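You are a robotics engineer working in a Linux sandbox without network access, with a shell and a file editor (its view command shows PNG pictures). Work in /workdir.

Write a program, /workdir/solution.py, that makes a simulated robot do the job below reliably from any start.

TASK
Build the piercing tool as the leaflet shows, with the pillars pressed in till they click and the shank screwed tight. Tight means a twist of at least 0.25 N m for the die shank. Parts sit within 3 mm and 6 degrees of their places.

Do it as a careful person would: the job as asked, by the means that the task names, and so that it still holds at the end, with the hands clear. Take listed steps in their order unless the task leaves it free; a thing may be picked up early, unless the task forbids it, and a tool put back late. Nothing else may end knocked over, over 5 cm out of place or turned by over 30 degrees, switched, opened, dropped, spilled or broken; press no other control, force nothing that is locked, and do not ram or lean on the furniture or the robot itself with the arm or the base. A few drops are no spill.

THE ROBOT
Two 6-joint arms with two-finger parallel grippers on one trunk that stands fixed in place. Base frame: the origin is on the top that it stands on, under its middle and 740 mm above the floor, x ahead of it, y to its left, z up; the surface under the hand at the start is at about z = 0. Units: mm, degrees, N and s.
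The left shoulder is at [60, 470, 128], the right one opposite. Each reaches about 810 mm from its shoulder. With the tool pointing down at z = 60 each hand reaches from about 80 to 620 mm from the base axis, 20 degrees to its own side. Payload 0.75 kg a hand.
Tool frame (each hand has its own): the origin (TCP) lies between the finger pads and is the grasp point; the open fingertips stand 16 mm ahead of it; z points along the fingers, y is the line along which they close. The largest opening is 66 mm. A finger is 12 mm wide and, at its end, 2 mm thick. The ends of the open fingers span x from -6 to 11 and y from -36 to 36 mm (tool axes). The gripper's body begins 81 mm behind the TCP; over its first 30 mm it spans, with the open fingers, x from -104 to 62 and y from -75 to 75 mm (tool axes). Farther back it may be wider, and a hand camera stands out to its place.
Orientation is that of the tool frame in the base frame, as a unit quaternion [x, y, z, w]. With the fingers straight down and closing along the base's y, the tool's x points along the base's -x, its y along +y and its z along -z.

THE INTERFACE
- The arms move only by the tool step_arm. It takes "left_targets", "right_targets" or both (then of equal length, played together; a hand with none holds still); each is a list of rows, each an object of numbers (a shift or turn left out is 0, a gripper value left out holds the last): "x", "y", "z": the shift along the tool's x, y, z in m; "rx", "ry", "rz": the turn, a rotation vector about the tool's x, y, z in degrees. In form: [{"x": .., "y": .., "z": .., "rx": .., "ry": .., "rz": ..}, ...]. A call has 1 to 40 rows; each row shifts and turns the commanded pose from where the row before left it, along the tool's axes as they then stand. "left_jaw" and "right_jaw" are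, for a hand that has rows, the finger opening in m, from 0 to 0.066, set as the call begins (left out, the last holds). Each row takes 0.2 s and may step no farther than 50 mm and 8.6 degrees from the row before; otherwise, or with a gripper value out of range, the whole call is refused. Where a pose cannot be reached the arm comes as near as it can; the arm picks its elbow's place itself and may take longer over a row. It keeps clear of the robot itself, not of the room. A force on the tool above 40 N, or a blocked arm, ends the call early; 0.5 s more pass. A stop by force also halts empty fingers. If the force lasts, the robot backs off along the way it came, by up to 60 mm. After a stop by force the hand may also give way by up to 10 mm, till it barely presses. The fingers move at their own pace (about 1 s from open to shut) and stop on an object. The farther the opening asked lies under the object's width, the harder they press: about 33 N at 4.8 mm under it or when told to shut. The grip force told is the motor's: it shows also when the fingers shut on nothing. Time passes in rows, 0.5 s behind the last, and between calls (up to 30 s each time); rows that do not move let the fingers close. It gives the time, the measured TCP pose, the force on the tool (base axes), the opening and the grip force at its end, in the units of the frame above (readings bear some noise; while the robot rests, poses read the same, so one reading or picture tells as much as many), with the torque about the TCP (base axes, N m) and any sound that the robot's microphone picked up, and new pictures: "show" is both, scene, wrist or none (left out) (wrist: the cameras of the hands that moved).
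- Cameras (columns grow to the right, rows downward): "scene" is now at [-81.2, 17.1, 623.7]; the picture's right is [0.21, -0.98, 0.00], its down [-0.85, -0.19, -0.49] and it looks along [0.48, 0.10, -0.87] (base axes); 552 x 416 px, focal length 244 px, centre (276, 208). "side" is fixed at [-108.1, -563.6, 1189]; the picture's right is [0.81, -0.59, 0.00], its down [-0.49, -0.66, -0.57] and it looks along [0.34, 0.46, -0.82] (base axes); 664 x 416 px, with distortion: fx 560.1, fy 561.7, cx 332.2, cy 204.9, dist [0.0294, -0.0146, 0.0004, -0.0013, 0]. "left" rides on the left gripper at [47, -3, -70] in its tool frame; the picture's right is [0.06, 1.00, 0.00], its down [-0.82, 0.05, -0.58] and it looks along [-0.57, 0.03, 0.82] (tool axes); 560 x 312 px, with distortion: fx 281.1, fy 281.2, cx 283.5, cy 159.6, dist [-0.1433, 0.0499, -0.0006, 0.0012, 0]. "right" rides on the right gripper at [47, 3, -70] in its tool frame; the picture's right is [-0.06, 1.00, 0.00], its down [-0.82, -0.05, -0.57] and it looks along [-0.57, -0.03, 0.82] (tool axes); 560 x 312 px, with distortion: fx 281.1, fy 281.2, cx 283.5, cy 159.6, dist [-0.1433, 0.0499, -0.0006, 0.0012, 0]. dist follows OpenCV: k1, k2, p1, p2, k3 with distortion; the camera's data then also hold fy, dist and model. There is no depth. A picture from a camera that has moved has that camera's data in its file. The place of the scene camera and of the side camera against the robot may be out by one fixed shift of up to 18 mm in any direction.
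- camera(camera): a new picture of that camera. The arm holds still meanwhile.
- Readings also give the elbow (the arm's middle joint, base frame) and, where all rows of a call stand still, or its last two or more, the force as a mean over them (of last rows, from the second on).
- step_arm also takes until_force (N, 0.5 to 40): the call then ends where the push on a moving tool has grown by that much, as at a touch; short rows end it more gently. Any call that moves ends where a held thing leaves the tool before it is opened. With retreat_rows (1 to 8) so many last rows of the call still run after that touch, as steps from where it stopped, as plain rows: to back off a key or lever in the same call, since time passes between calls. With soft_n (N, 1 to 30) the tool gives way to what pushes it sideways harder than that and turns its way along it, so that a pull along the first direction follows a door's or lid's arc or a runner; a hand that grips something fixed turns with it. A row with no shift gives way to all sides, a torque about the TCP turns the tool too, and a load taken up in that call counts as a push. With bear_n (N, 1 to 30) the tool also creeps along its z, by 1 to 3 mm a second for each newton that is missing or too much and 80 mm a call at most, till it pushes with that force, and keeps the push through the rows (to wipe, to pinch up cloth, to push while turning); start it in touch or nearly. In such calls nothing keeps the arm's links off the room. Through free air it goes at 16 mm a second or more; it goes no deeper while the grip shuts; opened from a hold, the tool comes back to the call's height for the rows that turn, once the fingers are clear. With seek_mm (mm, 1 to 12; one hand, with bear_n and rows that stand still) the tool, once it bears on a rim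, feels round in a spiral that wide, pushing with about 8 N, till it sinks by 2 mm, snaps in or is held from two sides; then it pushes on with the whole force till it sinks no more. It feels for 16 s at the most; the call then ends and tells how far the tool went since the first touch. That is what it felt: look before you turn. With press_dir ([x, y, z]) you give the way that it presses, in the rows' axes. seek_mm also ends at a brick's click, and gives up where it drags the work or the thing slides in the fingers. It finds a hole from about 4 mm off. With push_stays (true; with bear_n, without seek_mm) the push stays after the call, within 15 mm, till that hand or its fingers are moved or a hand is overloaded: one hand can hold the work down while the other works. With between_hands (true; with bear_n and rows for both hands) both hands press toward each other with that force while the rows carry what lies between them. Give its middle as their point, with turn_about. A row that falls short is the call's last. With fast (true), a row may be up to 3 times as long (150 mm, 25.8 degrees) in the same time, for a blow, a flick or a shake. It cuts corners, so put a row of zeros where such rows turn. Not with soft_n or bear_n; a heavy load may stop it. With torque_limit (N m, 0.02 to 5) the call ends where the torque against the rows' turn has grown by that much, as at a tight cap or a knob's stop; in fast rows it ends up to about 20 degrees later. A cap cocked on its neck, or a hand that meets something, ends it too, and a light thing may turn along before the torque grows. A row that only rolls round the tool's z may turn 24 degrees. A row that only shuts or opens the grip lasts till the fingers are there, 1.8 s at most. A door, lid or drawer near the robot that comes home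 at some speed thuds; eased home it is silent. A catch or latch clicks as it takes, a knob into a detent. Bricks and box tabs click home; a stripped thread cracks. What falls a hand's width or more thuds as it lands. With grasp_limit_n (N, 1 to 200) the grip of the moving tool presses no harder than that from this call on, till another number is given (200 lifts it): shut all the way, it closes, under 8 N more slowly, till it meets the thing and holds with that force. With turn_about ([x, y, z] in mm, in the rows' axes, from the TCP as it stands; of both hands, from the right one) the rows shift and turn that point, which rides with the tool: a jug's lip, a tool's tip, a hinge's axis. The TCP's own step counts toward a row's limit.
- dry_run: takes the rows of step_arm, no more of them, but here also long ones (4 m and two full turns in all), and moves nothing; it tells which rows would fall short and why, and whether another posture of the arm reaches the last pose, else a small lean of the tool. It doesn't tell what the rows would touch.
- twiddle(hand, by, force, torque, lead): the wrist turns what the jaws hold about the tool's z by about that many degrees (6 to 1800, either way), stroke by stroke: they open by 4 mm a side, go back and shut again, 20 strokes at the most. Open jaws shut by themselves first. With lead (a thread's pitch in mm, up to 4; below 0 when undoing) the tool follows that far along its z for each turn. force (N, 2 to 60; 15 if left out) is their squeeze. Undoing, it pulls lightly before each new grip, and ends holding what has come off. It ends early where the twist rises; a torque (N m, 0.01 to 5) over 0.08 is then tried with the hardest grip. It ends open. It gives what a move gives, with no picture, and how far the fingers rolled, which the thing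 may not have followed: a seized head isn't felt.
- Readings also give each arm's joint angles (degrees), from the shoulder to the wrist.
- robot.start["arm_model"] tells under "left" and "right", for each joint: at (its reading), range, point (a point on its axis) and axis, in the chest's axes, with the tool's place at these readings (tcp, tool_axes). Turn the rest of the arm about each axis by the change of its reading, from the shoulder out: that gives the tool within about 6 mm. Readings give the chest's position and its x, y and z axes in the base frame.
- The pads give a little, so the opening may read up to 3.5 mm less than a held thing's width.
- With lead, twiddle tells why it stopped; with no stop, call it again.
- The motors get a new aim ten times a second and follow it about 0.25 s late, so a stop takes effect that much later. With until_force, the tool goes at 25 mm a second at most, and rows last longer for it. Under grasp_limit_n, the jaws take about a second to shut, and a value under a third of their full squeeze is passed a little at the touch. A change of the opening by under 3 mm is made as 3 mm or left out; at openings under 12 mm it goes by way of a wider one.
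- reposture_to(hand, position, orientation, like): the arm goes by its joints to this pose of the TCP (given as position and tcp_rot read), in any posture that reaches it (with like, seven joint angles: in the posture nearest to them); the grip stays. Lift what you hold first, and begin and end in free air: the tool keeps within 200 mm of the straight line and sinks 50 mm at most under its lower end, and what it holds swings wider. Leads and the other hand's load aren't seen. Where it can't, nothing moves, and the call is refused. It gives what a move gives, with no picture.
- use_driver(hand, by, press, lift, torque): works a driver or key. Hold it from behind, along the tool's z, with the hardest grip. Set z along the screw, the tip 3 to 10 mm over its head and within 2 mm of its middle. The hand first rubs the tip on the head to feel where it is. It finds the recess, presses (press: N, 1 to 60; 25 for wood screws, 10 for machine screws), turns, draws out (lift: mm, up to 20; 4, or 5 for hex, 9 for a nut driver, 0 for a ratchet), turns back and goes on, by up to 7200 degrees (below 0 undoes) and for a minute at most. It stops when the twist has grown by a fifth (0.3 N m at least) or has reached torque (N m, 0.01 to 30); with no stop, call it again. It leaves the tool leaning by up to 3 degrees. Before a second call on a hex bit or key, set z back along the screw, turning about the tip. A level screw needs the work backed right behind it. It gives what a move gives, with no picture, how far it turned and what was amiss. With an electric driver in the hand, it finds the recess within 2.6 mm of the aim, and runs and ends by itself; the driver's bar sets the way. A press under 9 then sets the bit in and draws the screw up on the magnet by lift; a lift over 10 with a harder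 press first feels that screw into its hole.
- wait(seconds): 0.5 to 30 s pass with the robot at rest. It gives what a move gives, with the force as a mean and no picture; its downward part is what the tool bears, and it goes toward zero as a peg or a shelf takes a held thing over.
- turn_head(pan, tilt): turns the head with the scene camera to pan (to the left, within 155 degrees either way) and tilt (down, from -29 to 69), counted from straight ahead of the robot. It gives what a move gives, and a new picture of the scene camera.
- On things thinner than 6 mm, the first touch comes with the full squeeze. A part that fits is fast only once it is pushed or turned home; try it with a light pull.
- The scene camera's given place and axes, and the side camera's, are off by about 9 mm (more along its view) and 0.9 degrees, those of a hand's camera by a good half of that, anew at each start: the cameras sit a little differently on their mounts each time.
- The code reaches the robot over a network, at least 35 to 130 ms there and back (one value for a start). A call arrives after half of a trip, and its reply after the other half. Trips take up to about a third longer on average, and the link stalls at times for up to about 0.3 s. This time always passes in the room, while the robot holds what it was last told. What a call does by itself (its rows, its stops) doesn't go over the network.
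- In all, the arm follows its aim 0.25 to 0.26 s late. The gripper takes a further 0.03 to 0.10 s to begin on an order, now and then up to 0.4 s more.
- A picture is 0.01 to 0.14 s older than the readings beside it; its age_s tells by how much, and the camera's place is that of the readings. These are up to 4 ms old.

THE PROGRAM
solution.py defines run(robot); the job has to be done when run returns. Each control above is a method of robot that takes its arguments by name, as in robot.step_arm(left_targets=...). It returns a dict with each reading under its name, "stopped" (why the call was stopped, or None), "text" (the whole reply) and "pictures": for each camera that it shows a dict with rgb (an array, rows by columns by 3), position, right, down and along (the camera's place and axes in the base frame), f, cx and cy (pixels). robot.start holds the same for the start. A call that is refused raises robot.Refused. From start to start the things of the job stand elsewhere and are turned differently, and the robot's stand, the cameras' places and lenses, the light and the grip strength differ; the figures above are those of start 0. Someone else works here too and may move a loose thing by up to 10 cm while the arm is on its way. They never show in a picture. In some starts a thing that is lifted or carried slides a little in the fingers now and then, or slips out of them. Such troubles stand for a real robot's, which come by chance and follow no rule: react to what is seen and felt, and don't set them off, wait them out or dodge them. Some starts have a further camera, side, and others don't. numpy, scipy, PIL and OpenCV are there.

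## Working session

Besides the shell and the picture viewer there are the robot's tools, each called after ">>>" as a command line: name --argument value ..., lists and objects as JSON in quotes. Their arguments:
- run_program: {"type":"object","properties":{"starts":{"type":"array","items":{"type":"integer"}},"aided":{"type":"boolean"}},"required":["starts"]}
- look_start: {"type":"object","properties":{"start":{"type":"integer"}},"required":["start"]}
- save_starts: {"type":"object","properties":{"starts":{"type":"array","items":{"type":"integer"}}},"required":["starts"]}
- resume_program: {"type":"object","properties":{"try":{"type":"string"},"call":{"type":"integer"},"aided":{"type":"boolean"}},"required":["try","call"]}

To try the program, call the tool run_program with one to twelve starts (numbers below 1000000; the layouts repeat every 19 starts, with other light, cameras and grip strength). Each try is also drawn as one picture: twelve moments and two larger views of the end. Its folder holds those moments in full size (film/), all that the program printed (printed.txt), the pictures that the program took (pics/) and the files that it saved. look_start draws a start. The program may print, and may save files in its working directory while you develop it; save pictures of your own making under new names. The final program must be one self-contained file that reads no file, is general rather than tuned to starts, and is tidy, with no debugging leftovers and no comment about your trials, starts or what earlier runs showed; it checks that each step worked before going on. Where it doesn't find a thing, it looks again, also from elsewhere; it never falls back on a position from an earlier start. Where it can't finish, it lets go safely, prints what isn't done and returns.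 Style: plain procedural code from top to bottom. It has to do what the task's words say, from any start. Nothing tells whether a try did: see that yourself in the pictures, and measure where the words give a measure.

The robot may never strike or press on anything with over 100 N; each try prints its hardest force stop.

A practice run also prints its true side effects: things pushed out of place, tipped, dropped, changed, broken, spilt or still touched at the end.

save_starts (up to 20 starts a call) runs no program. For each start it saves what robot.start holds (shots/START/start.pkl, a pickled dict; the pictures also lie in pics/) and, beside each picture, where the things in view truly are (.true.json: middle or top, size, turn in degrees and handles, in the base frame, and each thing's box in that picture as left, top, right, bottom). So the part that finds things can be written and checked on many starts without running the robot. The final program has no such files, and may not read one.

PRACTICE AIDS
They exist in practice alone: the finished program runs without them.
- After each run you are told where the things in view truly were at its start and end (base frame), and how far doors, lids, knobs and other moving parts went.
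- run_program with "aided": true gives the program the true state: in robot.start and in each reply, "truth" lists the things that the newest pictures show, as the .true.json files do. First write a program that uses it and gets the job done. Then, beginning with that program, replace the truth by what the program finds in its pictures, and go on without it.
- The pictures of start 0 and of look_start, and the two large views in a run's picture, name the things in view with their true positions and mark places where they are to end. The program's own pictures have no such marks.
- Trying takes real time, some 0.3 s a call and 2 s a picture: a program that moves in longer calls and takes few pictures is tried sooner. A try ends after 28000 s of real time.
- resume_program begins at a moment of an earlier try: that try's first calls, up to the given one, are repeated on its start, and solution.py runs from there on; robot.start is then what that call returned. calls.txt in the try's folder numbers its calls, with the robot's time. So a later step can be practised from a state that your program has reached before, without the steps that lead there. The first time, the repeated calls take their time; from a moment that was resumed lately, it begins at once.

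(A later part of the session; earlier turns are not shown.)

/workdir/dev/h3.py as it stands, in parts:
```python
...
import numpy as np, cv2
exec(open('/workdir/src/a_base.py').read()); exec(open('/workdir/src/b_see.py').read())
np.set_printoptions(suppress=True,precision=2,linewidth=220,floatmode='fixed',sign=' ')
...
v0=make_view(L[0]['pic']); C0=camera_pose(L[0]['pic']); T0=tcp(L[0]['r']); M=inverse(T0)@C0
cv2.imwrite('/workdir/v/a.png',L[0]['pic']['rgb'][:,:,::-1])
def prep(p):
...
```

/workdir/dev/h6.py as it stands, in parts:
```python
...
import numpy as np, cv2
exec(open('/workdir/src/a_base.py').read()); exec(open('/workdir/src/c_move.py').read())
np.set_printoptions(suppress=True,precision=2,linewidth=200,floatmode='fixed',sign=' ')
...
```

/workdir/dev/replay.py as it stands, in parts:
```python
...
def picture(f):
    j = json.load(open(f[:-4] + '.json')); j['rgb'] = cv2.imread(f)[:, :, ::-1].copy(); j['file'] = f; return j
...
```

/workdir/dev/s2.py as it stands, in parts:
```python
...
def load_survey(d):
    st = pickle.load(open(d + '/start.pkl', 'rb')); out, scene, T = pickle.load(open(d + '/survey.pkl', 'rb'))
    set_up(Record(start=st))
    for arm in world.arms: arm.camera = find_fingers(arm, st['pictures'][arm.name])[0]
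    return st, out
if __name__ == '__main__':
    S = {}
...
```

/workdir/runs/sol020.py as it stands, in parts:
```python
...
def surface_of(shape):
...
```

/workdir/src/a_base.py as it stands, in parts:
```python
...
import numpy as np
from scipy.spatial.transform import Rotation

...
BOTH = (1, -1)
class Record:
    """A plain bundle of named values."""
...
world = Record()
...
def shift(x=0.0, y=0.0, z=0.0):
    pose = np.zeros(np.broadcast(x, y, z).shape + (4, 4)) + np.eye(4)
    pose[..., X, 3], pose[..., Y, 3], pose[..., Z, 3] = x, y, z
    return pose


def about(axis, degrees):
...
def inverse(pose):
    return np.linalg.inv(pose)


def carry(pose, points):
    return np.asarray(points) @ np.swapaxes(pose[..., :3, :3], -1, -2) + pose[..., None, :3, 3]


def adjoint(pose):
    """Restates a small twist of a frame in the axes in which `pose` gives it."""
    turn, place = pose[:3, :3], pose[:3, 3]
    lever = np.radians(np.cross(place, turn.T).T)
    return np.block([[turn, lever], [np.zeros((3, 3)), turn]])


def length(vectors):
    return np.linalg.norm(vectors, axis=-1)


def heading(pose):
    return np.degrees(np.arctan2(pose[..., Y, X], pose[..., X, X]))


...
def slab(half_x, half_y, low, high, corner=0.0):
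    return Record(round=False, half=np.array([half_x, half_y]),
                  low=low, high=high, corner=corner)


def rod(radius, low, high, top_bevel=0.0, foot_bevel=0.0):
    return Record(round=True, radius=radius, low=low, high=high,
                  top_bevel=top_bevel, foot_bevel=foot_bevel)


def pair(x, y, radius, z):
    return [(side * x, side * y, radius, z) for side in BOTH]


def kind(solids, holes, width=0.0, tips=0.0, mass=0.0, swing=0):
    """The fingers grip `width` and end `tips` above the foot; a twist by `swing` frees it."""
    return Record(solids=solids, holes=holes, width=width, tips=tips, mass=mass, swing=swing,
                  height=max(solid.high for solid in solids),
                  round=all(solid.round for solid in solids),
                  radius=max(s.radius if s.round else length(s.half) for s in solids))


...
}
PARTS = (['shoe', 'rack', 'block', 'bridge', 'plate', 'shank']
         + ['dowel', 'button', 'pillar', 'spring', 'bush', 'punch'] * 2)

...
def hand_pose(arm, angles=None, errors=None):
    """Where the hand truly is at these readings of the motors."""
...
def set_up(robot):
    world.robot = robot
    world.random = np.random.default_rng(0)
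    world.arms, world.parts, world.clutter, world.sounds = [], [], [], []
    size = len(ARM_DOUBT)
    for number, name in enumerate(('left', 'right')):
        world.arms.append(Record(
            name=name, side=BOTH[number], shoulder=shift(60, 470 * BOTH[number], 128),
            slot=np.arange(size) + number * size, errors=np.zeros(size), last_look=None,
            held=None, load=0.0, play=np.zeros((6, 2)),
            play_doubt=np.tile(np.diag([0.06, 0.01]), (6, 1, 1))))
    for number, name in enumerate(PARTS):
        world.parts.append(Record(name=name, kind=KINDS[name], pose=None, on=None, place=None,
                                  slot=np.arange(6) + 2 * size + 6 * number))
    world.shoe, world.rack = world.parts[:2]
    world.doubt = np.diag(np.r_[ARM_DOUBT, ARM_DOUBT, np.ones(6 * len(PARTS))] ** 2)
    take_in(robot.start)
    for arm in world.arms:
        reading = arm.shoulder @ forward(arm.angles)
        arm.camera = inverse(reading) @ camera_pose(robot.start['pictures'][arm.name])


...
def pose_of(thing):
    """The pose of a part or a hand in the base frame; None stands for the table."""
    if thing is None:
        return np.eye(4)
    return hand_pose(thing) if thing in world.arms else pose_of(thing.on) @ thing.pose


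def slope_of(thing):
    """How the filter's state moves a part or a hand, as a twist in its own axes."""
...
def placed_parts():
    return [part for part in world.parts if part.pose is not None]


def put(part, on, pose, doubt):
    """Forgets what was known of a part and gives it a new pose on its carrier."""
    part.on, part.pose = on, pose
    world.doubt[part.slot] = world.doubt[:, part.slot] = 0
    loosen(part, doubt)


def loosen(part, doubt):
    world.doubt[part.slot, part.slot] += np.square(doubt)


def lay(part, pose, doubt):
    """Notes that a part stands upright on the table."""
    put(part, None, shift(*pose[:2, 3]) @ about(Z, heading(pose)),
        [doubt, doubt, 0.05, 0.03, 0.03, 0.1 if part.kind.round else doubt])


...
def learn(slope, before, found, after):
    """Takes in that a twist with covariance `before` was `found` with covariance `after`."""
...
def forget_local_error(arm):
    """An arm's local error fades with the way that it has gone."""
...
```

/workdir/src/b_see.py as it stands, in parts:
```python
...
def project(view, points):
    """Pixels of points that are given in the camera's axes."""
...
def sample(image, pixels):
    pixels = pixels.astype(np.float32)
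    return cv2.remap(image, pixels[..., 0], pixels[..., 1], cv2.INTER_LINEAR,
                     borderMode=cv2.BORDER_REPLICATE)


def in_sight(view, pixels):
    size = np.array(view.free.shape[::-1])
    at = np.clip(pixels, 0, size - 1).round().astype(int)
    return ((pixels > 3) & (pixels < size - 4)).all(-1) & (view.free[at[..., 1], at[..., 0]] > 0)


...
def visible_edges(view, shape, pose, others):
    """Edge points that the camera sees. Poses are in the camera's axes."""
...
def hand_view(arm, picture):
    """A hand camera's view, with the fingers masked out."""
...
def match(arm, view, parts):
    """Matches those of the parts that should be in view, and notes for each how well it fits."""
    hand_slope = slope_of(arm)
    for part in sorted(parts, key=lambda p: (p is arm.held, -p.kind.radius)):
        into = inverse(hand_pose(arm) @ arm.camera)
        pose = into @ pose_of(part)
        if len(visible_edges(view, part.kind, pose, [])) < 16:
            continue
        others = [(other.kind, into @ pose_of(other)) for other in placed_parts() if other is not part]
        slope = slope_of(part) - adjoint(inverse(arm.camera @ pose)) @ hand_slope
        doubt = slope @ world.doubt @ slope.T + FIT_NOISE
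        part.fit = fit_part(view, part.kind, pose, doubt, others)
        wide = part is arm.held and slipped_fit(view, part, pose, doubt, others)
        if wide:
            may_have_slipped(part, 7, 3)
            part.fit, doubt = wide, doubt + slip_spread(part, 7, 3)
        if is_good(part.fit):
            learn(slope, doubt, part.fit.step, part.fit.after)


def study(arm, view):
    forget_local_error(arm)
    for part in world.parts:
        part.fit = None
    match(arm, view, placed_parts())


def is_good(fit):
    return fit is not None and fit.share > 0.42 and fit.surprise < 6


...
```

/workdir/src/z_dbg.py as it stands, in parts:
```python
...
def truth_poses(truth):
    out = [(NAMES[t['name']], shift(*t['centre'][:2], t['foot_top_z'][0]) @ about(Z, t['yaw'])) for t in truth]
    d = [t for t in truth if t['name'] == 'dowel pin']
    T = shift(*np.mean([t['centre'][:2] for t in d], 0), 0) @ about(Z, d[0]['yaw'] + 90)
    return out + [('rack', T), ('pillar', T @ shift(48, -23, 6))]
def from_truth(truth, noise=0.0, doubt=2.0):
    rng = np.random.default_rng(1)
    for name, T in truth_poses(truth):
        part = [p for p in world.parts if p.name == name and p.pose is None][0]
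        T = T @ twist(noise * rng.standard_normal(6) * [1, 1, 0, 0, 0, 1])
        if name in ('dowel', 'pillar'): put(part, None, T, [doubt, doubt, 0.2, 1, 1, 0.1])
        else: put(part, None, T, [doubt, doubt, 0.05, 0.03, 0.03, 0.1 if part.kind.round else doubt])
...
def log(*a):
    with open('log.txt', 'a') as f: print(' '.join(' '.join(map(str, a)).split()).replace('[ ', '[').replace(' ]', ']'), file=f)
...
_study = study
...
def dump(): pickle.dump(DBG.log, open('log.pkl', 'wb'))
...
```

```bash
cd /workdir; python - <<'EOF'
p='src/a_base.py'; s=open(p).read()
old=s[s.index("def kind("):s.index("PARTS = ")]
new='''def kind(solids, holes, hue, width=0.0, tips=0.0, mass=0.0, swing=0):
    """The fingers grip `width` and end `tips` above the foot; a twist by `swing` frees it."""
    return Record(solids=solids, holes=holes, hue=np.array(hue, np.float32), width=width, tips=tips,
                  mass=mass, swing=swing, height=max(solid.high for solid in solids),
                  round=all(solid.round for solid in solids),
                  radius=max(s.radius if s.round else length(s.half) for s in solids))


# Hues are log(red / green) and log(blue / green), counted from the table's.
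STEEL, DULL, WOOD, BLUE = (-0.11, 0.21), (-0.07, 0.14), (0.11, -0.09), (-0.33, 0.54)
GREEN, BRONZE, GOLD = (-0.4, -0.16), (0.2, -0.44), (0.11, -0.47)

KINDS = {
    'shoe': kind([slab(92, 42, 0, 24, 8)], pair(64, 0, 9.3, 24) + pair(32, 12, 5.3, 24), STEEL),
    'rack': kind([slab(68, 42, 0, 22, 4)],
                 [(x, side * 23, radius, 22) for side in BOTH
                  for x, radius in ((0, 6.0), (48, 10.0), (-48, 4.7))], WOOD),
    'dowel': kind([rod(5, 0, 50, 1.2, 1.2)], [], DULL, 10, 29, 0.03, 45),
    'block': kind([slab(42, 25, 0, 16, 3)], pair(15, 0, 8.4, 16) + pair(32, 12, 5.5, 16),
                  STEEL, 50, 3, 0.45),
    'button': kind([rod(8, 0, 22, 1.3, 1.3)], [(0, 0, 4.3, 22)], DULL, 16, 15.5, 0.03, 45),
    'bridge': kind([slab(42, 25, 8, 16.5, 3)],
                   pair(15, 0, 4.6, 16.5) + pair(32, 12, 5.4, 16.5), BLUE, 50, 3, 0.25),
    'pillar': kind([rod(9, 0, 100, 2.9, 1.5)], [], DULL, 18, 42, 0.2, 15),
    'spring': kind([rod(15.2, 0, 40)], [(0, 0, 9.5, 40)], GREEN, 30, 16, 0.04, 15),
    'bush': kind([rod(16, 0, 4.2), rod(12.3, 4.2, 23, 1.2)], [(0, 0, 9.4, 23)], BRONZE, 25, 7, 0.05, 15),
    'plate': kind([slab(83, 25, 0, 12, 5), rod(5, 12, 34, 1)],
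                  pair(64, 0, 13.1, 12) + pair(15, 0, 4.45, 12), STEEL, 50, 2, 0.5),
    'punch': kind([rod(3.9, 0, 30), rod(6.4, 30, 38)], [], GOLD, 13, 31, 0.02, 15),
    'shank': kind([rod(22.5, 0, 8), rod(13, 8, 42, 2)], [], STEEL, 45, 1.5, 0.2),
}
'''
s=s.replace(old,new)
s=s.replace("PARTS = (['shoe', 'rack', 'block', 'bridge', 'plate', 'shank']\n         + ['dowel', 'button', 'pillar', 'spring', 'bush', 'punch'] * 2)",
 "PARTS = (['shoe', 'rack', 'plate', 'bridge', 'block', 'shank']\n         + 2 * ['spring'] + 2 * ['bush'] + 2 * ['button'] + 2 * ['punch'] + 2 * ['pillar'] + 2 * ['dowel'])")
s=s.replace("pose=None, on=None, place=None,","pose=None, on=None, place=None, fit=None,")
open(p,'w').write(s)

p='src/b_see.py'; s=open(p).read()
s=s.replace('''    hand_slope = slope_of(arm)
    for part in sorted(parts, key=lambda p: (p is arm.held, -p.kind.radius)):
        into = inverse(hand_pose(arm) @ arm.camera)
        pose = into @ pose_of(part)
        if len(visible_edges(view, part.kind, pose, [])) < 16:
            continue
''','''    hand_slope = None
    for part in sorted(parts, key=lambda p: (p is arm.held, -p.kind.radius)):
        into = inverse(hand_pose(arm) @ arm.camera)
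        pose, part.fit = into @ pose_of(part), None
        if len(visible_edges(view, part.kind, pose, [])) < 16:
            continue
        hand_slope = slope_of(arm) if hand_slope is None else hand_slope
''')
s=s.replace('''    forget_local_error(arm)
    for part in world.parts:
        part.fit = None
    match(arm, view, placed_parts())
''','''    forget_local_error(arm)
    match(arm, view, placed_parts())
''')
open(p,'w').write(s)
EOF
cat > src/d_find.py <<'EOF'


# ---------------------------------------------------------------- finding the parts

CELL = 3.0
TABLE = np.stack(np.meshgrid(np.arange(0, 690, CELL), np.arange(-660, 661, CELL), [0]), -1)[:, :, 0]


def hues(view):
    light = np.log(view.image)
    return light[..., [0, 2]] - light[..., [1]]


def table_hue(shots):
    """The commonest hue in these pictures."""
    found = np.vstack([hues(shot.view)[shot.view.free > 0][::20] for shot in shots])
    hue = np.median(found, 0)
    for spread in (0.15, 0.08, 0.04):
        hue = found[length(found - hue) < spread].mean(0)
    return hue


def recall(shot):
    """Puts the arm's model back to the moment of a picture. Returns the camera's pose."""
    shot.arm.angles = shot.angles
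    forget_local_error(shot.arm)
    return hand_pose(shot.arm) @ shot.arm.camera


def outlines(view, camera, margin):
    """The pixels that the known parts cover, with a margin in pixels."""
    mask = np.zeros_like(view.free)
    for part in placed_parts():
        points = carry(inverse(camera) @ pose_of(part), surface_of(part.kind))
        if points[:, Z].min() > 20:
            cv2.fillConvexPoly(mask, cv2.convexHull(project(view, points).round().astype(np.int32)), 1)
    return cv2.dilate(mask, np.ones((2 * margin + 1,) * 2, np.uint8))


def from_above(view, camera, image, z):
    """A one-channel image laid out on the table's cells as if all of it lay at that height."""
    points = carry(inverse(camera) @ shift(z=z), TABLE)
    pixels = project(view, points)
    return sample(image, pixels) * (in_sight(view, pixels) & (length(points[..., :2]) < 1.5 * points[..., Z]))


def stencil(half, yaw):
    """Weighs a turned rectangle, or a disc, against the band around it."""
    reach = np.arange(-int(length(half) / CELL) - 6, int(length(half) / CELL) + 7) * CELL
    points = np.stack(np.meshgrid(reach, reach), -1) @ about(Z, yaw)[:2, :2]
    outside = length(points) - half[0] if len(half) == 1 else (abs(points) - half).max(-1)
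    inner, band = outside <= 0, (outside > 6) & (outside < 15)
    return (inner / inner.sum() - band / band.sum()).astype(np.float32)


def sightings(shot, shape):
    """Places where a patch of the part's hue has about its outline: (strength, shot, pose)."""
    camera, view, solid = recall(shot), shot.view, shape.solids[0]
    like = np.clip(1.3 - 1.3 * length(hues(view) - shot.arm.table_hue - shape.hue) / length(shape.hue), 0, 1)
    like = like.astype(np.float32) * (1 - outlines(view, camera, 2))
    patch = from_above(view, camera, like, 0.6 * shape.height if shape.round else solid.high)
    half, yaws = (np.array([0.8 * shape.radius]), [0]) if shape.round else (solid.half, range(0, 180, 9))
    scores = np.array([cv2.filter2D(patch, -1, stencil(half, yaw)) for yaw in yaws])
    best = scores.max(0)
    peaks = np.argwhere((best > 0.2) & (best == cv2.dilate(best, np.ones((11, 11), np.uint8))))
    return [(best[i, j], shot, shift(*TABLE[i, j]) @ about(Z, yaws[scores[:, i, j].argmax()])) for i, j in peaks]


def beliefs():
    return (world.doubt.copy(), [(arm.errors.copy(), arm.last_look) for arm in world.arms],
            [part.pose for part in world.parts])


def believe(doubt, errors, poses):
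    world.doubt = doubt.copy()
    for arm, (values, last_look) in zip(world.arms, errors):
        arm.errors, arm.last_look = values.copy(), last_look
    for part, pose in zip(world.parts, poses):
        part.pose = pose


def try_place(part, first, pose, shots):
    """Supposes that the part is where one picture shows a patch. Returns how well all bear it out."""
    eye = (inverse(pose) @ recall(first))[:3, 3]
    lay(part, pose, 4)
    loosen(part, [100, 100, 0, 0, 0, 0])
    slope = slope_of(part) - adjoint(inverse(pose) @ hand_pose(first.arm)) @ slope_of(first.arm)
    slope = np.linalg.svd(eye[None])[2][1:] @ slope[:3]
    learn(slope, slope @ world.doubt @ slope.T, np.zeros(2), 4 ** 2 * np.eye(2))
    fits = []
    for shot in [first] + [shot for shot in shots if shot is not first]:
        recall(shot)
        match(shot.arm, shot.view, [part])
        if shot is first and not is_good(part.fit):
            return 0.0
        if part.fit is not None:
            fits.append((part.fit.share, part.fit.count))
    shares, counts = np.array(fits).T
    return shares @ counts / (counts.sum() + 15)


def find(part, shots):
    """Gives the part the place that the pictures bear out best, if any is good enough."""
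    seen = sorted((s for shot in shots for s in sightings(shot, part.kind)), key=lambda s: -s[0])
    before, best, tried = beliefs(), None, []
    for strength, shot, pose in seen:
        if len(tried) < 6 and sum(length(pose[:2, 3] - other) < 15 for other in tried) < 2:
            tried.append(pose[:2, 3])
            for turn in (0, 180) if part is world.rack else (0,):
                score = try_place(part, shot, pose @ about(Z, turn), shots)
                note(part, strength, score)
                if score > 0.55 and (best is None or score > best[0]):
                    best = score, beliefs()
                believe(*before)
    if best is not None:
        believe(*best[1])
EOF
cat > dev/s3.py <<'EOF'
exec(open('/workdir/dev/s2.py').read().split("if __name__")[0]); exec(open('/workdir/src/d_find.py').read())
for d in sys.argv[1:]:
    st, out = load_survey('/workdir/runs/021_start' + d); TP = truth_poses(st['truth']); t0 = time.time(); shots = []
    for name, q, w, pic, _ in out:
        arm = world.arms[name == 'right']; arm.angles, arm.opening = q, w
        shots.append(Record(arm=arm, angles=q, view=hand_view(arm, pic)))
    for arm in world.arms: arm.table_hue = table_hue([s for s in shots if s.arm is arm])
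    def err(part): return min(length(T[:2, 3] - part.pose[:2, 3]) for n, T in TP if n == part.name)
    def note(part, strength, score): N.append((err(part) < 22, strength, score))
    line_ = []
    for part in world.parts:
        if part.pose is not None: continue
        N = []; find(part, shots)
        g = [n for n in N if n[0]]; b = [n for n in N if not n[0]]
        line_.append('%s %s %.2f/%.2f' % (part.name[:4], 'MISS' if part.pose is None else ('%.0f' % err(part) if err(part) < 22 else 'WRONG'), max([n[2] for n in g] + [0]), max([n[2] for n in b] + [0])))
        if part is world.rack and part.pose is not None:
            for name, x in (('dowel', 0), ('pillar', 48)):
                for p, y in zip([p for p in world.parts if p.name == name], (23, -23)): put(p, world.rack, shift(x, y, 6), [0.6, 0.6, 0.2, 1, 1, 0.1])
            line_.append('yaw %.0f' % ((heading(part.pose) - heading([T for n, T in TP if n == 'rack'][0]) + 180) % 360 - 180))
    print(d, '%.0fs' % (time.time() - t0), ' '.join(line_), flush=True)
EOF
export OMP_NUM_THREADS=1; (python dev/s3.py 95 96 97 98 99 100 > /tmp/a.txt 2>&1 & python dev/s3.py 101 102 103 104 105 106 > /tmp/b.txt 2>&1; wait; cat /tmp/a.txt /tmp/b.txt)
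```

```text
95 45s shoe 6 0.98/0.43 rack 7 0.87/0.42 yaw 1 plat 6 0.90/0.00 brid 8 0.89/0.73 bloc 8 0.93/0.42 shan 9 0.84/0.00 spri 7 0.96/0.00 spri 8 0.95/0.40 bush 6 0.74/0.00 bush 5 0.65/0.00 butt 5 0.77/0.36 butt 7 0.76/0.35 punc 5 0.92/0.41 punc 6 0.89/0.47
96 39s shoe 5 0.97/0.41 rack 5 0.88/0.00 yaw 0 plat 3 0.86/0.00 brid 3 0.87/0.33 bloc 3 0.92/0.00 shan 4 0.83/0.00 spri 3 0.94/0.00 spri 4 0.93/0.00 bush 5 0.67/0.38 bush 5 0.66/0.38 butt 4 0.76/0.40 butt 4 0.72/0.38 punc 5 0.88/0.42 punc 4 0.87/0.41
97 40s shoe 5 0.96/0.41 rack 5 0.89/0.00 yaw -1 plat 6 0.86/0.38 brid 7 0.81/0.58 bloc 11 0.87/0.00 shan 7 0.82/0.00 spri 5 0.96/0.00 spri 8 0.92/0.00 bush 4 0.73/0.00 bush 7 0.65/0.37 butt 7 0.70/0.31 butt 7 0.69/0.32 punc 5 0.92/0.45 punc 4 0.88/0.47
98 32s shoe 2 0.94/0.37 rack 2 0.89/0.39 yaw -0 plat 3 0.86/0.00 brid 2 0.88/0.00 bloc 6 0.93/0.00 shan MISS 0.00/0.00 spri 5 0.93/0.00 spri 3 0.92/0.38 bush 4 0.66/0.38 bush MISS 0.00/0.38 butt 2 0.74/0.38 butt 3 0.71/0.41 punc 2 0.92/0.00 punc 3 0.88/0.47
99 37s shoe 2 0.99/0.40 rack 1 0.89/0.00 yaw 0 plat 1 0.91/0.41 brid 4 0.84/0.00 bloc 2 0.93/0.46 shan 4 0.80/0.00 spri 3 0.93/0.00 spri 3 0.93/0.00 bush 2 0.80/0.44 bush 3 0.69/0.46 butt 1 0.78/0.00 butt 2 0.74/0.00 punc 1 0.93/0.35 punc 4 0.88/0.51
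100 35s shoe 7 0.96/0.00 rack 7 0.84/0.00 yaw -0 plat 5 0.87/0.00 brid 9 0.91/0.33 bloc 8 0.94/0.00 shan 9 0.85/0.00 spri 7 0.90/0.00 spri 8 0.86/0.35 bush 8 0.65/0.35 bush 9 0.64/0.35 butt 9 0.68/0.29 butt 8 0.65/0.30 punc 7 0.87/0.40 punc 8 0.88/0.48
101 38s shoe 5 0.98/0.00 rack 4 0.84/0.25 yaw -0 plat 4 0.84/0.00 brid 3 0.92/0.71 bloc 3 0.95/0.00 shan 3 0.86/0.00 spri 3 0.93/0.00 spri 2 0.90/0.38 bush 3 0.70/0.36 bush 3 0.67/0.34 butt 3 0.75/0.42 butt 2 0.76/0.42 punc 3 0.88/0.44 punc 3 0.89/0.44
102 43s shoe 1 0.97/0.40 rack 1 0.89/0.00 yaw 0 plat 2 0.90/0.00 brid 2 0.94/0.77 bloc 1 0.94/0.00 shan 2 0.77/0.00 spri 1 0.93/0.00 spri 1 0.87/0.00 bush 2 0.72/0.00 bush 2 0.78/0.00 butt 2 0.76/0.23 butt 2 0.73/0.44 punc 2 0.92/0.00 punc 1 0.92/0.46
103 36s shoe 3 0.97/0.42 rack 3 0.88/0.00 yaw -0 plat 5 0.91/0.00 brid 4 0.90/0.34 bloc 2 0.96/0.00 shan 2 0.86/0.26 spri 2 0.90/0.00 spri 2 0.88/0.35 bush 5 0.73/0.37 bush 2 0.69/0.40 butt 3 0.72/0.42 butt MISS 0.00/0.00 punc 4 0.88/0.39 punc 2 0.88/0.42
104 34s shoe 5 0.97/0.00 rack 8 0.87/0.00 yaw 1 plat 4 0.87/0.00 brid 6 0.84/0.00 bloc 6 0.93/0.00 shan 5 0.72/0.26 spri 6 0.91/0.00 spri 8 0.89/0.00 bush 5 0.72/0.00 bush 9 0.73/0.00 butt 6 0.76/0.00 butt 8 0.75/0.29 punc 4 0.91/0.49 punc 9 0.86/0.51
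105 35s shoe 9 0.93/0.36 rack 6 0.88/0.00 yaw -0 plat 6 0.80/0.00 brid 9 0.80/0.63 bloc 3 0.91/0.00 shan MISS 0.00/0.00 spri 10 0.92/0.00 spri 11 0.85/0.00 bush 4 0.69/0.00 bush 9 0.60/0.00 butt 4 0.76/0.00 butt 8 0.67/0.33 punc 8 0.92/0.42 punc 9 0.87/0.40
106 35s shoe 2 0.99/0.41 rack 1 0.90/0.41 yaw 0 plat 3 0.92/0.00 brid 2 0.93/0.00 bloc 2 0.94/0.34 shan 2 0.86/0.00 spri 3 0.93/0.00 spri 3 0.92/0.36 bush 2 0.72/0.40 bush 2 0.73/0.44 butt 2 0.72/0.40 butt 2 0.72/0.41 punc 1 0.91/0.51 punc 2 0.90/0.40
```

```bash
cd /workdir; cat > dev/s4.py <<'EOF'
exec(open('/workdir/dev/s2.py').read().split("if __name__")[0]); exec(open('/workdir/src/d_find.py').read())
rows = []
for d, name, xy in (('98', 'shank', (435, 384)), ('105', 'shank', (176, 154)), ('98', 'bush', (131, 291)), ('103', 'button', (391, 491))):
    st, out = load_survey('/workdir/runs/021_start' + d); from_truth(st['truth'], 0, 1); ims = []; shots = []
    for n, q, w, pic, _ in out:
        arm = world.arms[n == 'right']; arm.angles, arm.opening = q, w
        shots.append(Record(arm=arm, angles=q, view=hand_view(arm, pic))); _study(arm, shots[-1].view)
    for arm in world.arms: arm.table_hue = table_hue([s for s in shots if s.arm is arm])
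    part = min([p for p in world.parts if p.name == name], key=lambda p: length(p.pose[:2, 3] - xy)); P = part.pose; part.pose = None
    for s in shots:
        p = carry(inverse(recall(s)), [(*xy, 15)]); u = project(s.view, p)[0]
        if in_sight(s.view, u[None])[0] and p[0, Z] > 0:
            im = cv2.getRectSubPix((s.view.image[:, :, ::-1] - 12).astype(np.uint8), (80, 80), tuple(u)); im = cv2.resize(im, (240, 240), interpolation=cv2.INTER_CUBIC)
            g = [(round(float(a), 2), int(length(c[:2, 3] - xy))) for a, b, c in sightings(s, part.kind) if length(c[:2, 3] - xy) < 40]
            cv2.putText(im, str(g), (2, 15), 0, 0.5, (0, 255, 255)); ims.append(im)
    rows.append(np.hstack((ims + [np.zeros((240, 240, 3), np.uint8)] * 6)[:6]))
cv2.imwrite('/workdir/v/a.png', np.vstack(rows))
EOF
python dev/s4.py
```

```text
(no output)
```

View /workdir/v/a.png

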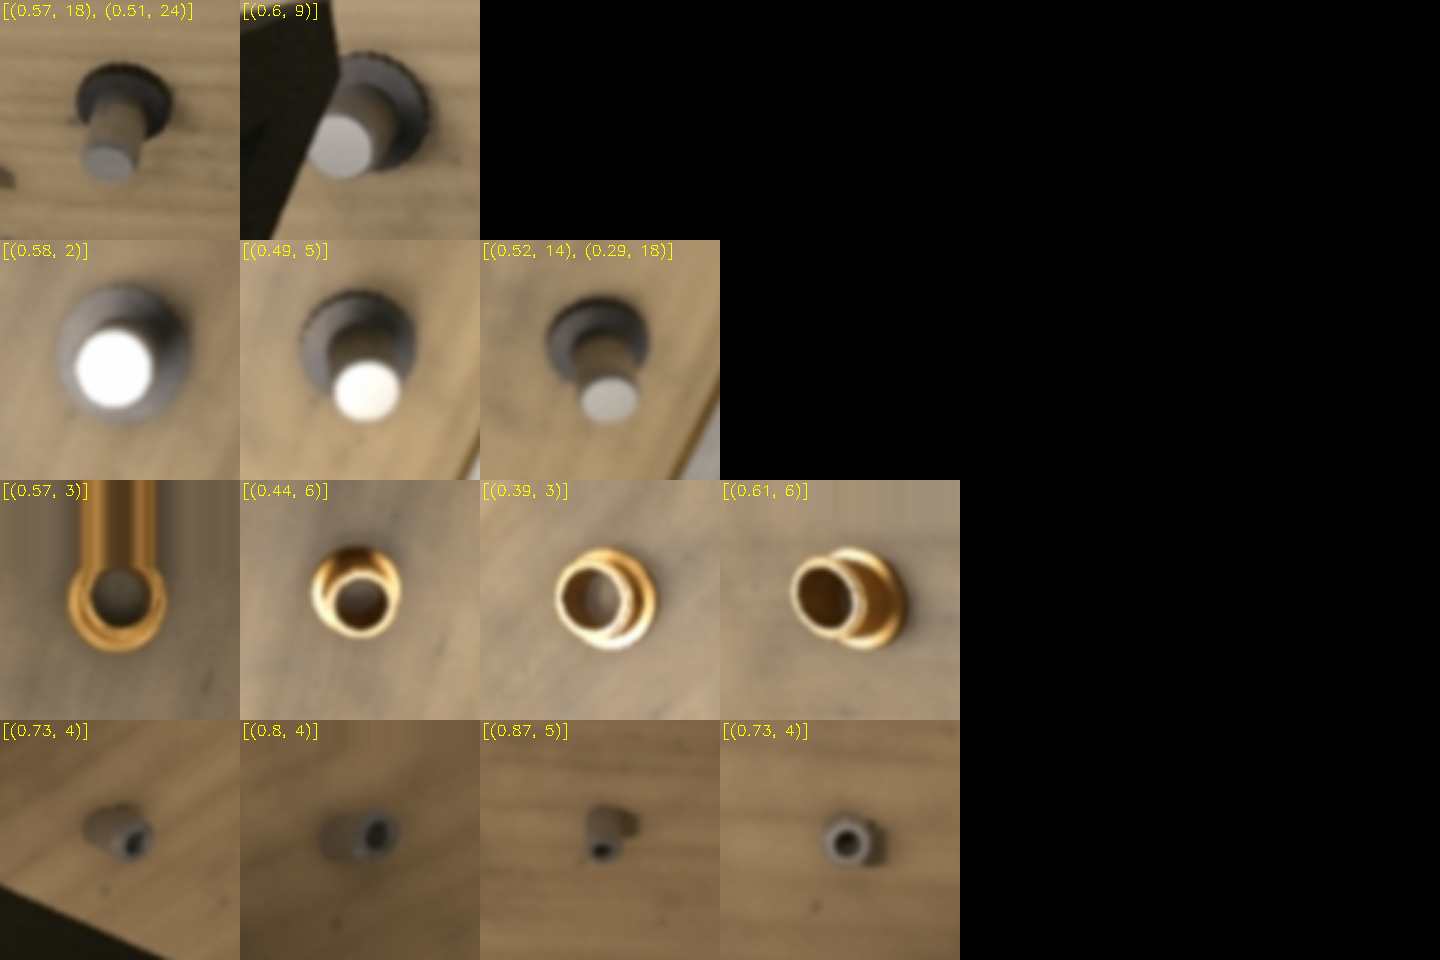

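```bash
cd /workdir; python - <<'EOF'
p='src/a_base.py'; s=open(p).read()
s=s.replace("['shoe', 'rack', 'plate', 'bridge', 'block', 'shank']","['shoe', 'rack', 'plate', 'block', 'bridge', 'shank']")
s=s.replace("from scipy.spatial.transform import Rotation","from scipy import ndimage\nfrom scipy.spatial.transform import Rotation")
s=s.replace("world.arms, world.parts, world.clutter, world.sounds = [], [], [], []","world.arms, world.parts, world.sounds, world.room = [], [], [], None")
open(p,'w').write(s)
p='src/d_find.py'; s=open(p).read()
s=s[:s.index("def find(part, shots):")]+'''def find(part, shots):
    """Gives the part the place that the pictures bear out best, if any is good enough."""
    seen = sorted((s for shot in shots for s in sightings(shot, part.kind)), key=lambda s: -s[0])
    before, best, tried = beliefs(), (0.55, beliefs()), []
    for _, shot, pose in seen:
        if len(tried) < 30 and best[0] < 0.65 and sum(length(pose[:2, 3] - other) < 15 for other in tried) < 2:
            tried.append(pose[:2, 3])
            for turn in (0, 180) if part is world.rack else (0,):
                score = try_place(part, shot, pose @ about(Z, turn), shots)
                note(part, _, score)
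                if score > best[0]:
                    best = score, beliefs()
                believe(*before)
    believe(*best[1])


def map_clutter(shots):
    """Maps how far each point over the table is from whatever else stands on it.

    Space is empty where a camera sees the bare table or a known part through it.
    """
    for shot in shots:
        camera, view = recall(shot), shot.view
        bare = (length(hues(view) - shot.arm.table_hue) < 0.085).astype(np.uint8)
        bare = (cv2.morphologyEx(bare, cv2.MORPH_OPEN, np.ones((7, 7), np.uint8)) | outlines(view, camera, 6))
        world.seen |= from_above(view, camera, view.free, 0) > 0
        for level, empty in enumerate(world.empty):
            empty |= from_above(view, camera, bare, level * LEVEL) > 0
    ground = ndimage.binary_opening(world.seen & ~world.empty[0], iterations=2)
    solid = np.logical_and.accumulate(ground & ~world.empty)
    solid[1:] |= solid[:-1].copy()
    solid[0, 0, 0] = True
    world.room = ndimage.distance_transform_edt(~solid, sampling=(LEVEL, CELL, CELL)).astype(np.float32)
'''
s=s.replace("CELL = 3.0\n","CELL, LEVEL, LEVELS = 3.0, 15.0, 16\n")
s=s.replace("if shot is first and not is_good(part.fit):","if shot is first and not (is_good(part.fit) and part.fit.share > 0.5):")
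open(p,'w').write(s)
p='dev/s3.py'; s=open(p).read()
s=s.replace("    print(d,","""    world.seen = np.zeros(TABLE.shape[:2], bool); world.empty = np.zeros((LEVELS,) + TABLE.shape[:2], bool); t1 = time.time(); map_clutter(shots)
    H = (world.room == 0).sum(0); im = cv2.applyColorMap((H * 15).astype(np.uint8), cv2.COLORMAP_TURBO); im[H == 0] = 255; im[~world.seen] = 160
    for n, T in TP: cv2.circle(im, (int(T[0, 3] / 3), int((T[1, 3] + 660) / 3)), 2, (0, 0, 0), -1)
    cv2.imwrite('/tmp/map%s.png' % d, im.transpose(1, 0, 2)[::-1, ::-1]); pickle.dump((world.room, [(p.name, p.pose, p.on is not None) for p in world.parts]), open('/tmp/room%s.pkl' % d, 'wb'))
    line_ = [l for l in line_ if 'MISS' in l or 'WRONG' in l] + ['map %.0fs' % (time.time() - t1)]
    print(d,""")
open(p,'w').write(s)
EOF
export OMP_NUM_THREADS=1; (python dev/s3.py 95 96 97 98 99 100 > /tmp/a.txt 2>&1 & python dev/s3.py 101 102 103 104 105 106 > /tmp/b.txt 2>&1; wait; cat /tmp/a.txt /tmp/b.txt); python -c "
import cv2, numpy as np
ims=[cv2.imread('/tmp/map%d.png'%s) for s in range(95,107)]
cv2.imwrite('/workdir/v/a.png', np.vstack([np.hstack(ims[i:i+3]) for i in range(0,12,3)]))"
```

```text
95 30s map 5s
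96 40s map 7s
97 35s map 7s
98 33s map 5s
99 28s map 4s
100 32s map 5s
101 35s map 5s
102 39s map 6s
103 44s butt MISS 0.00/0.00 map 5s
104 30s map 5s
105 34s map 6s
106 32s map 5s
```

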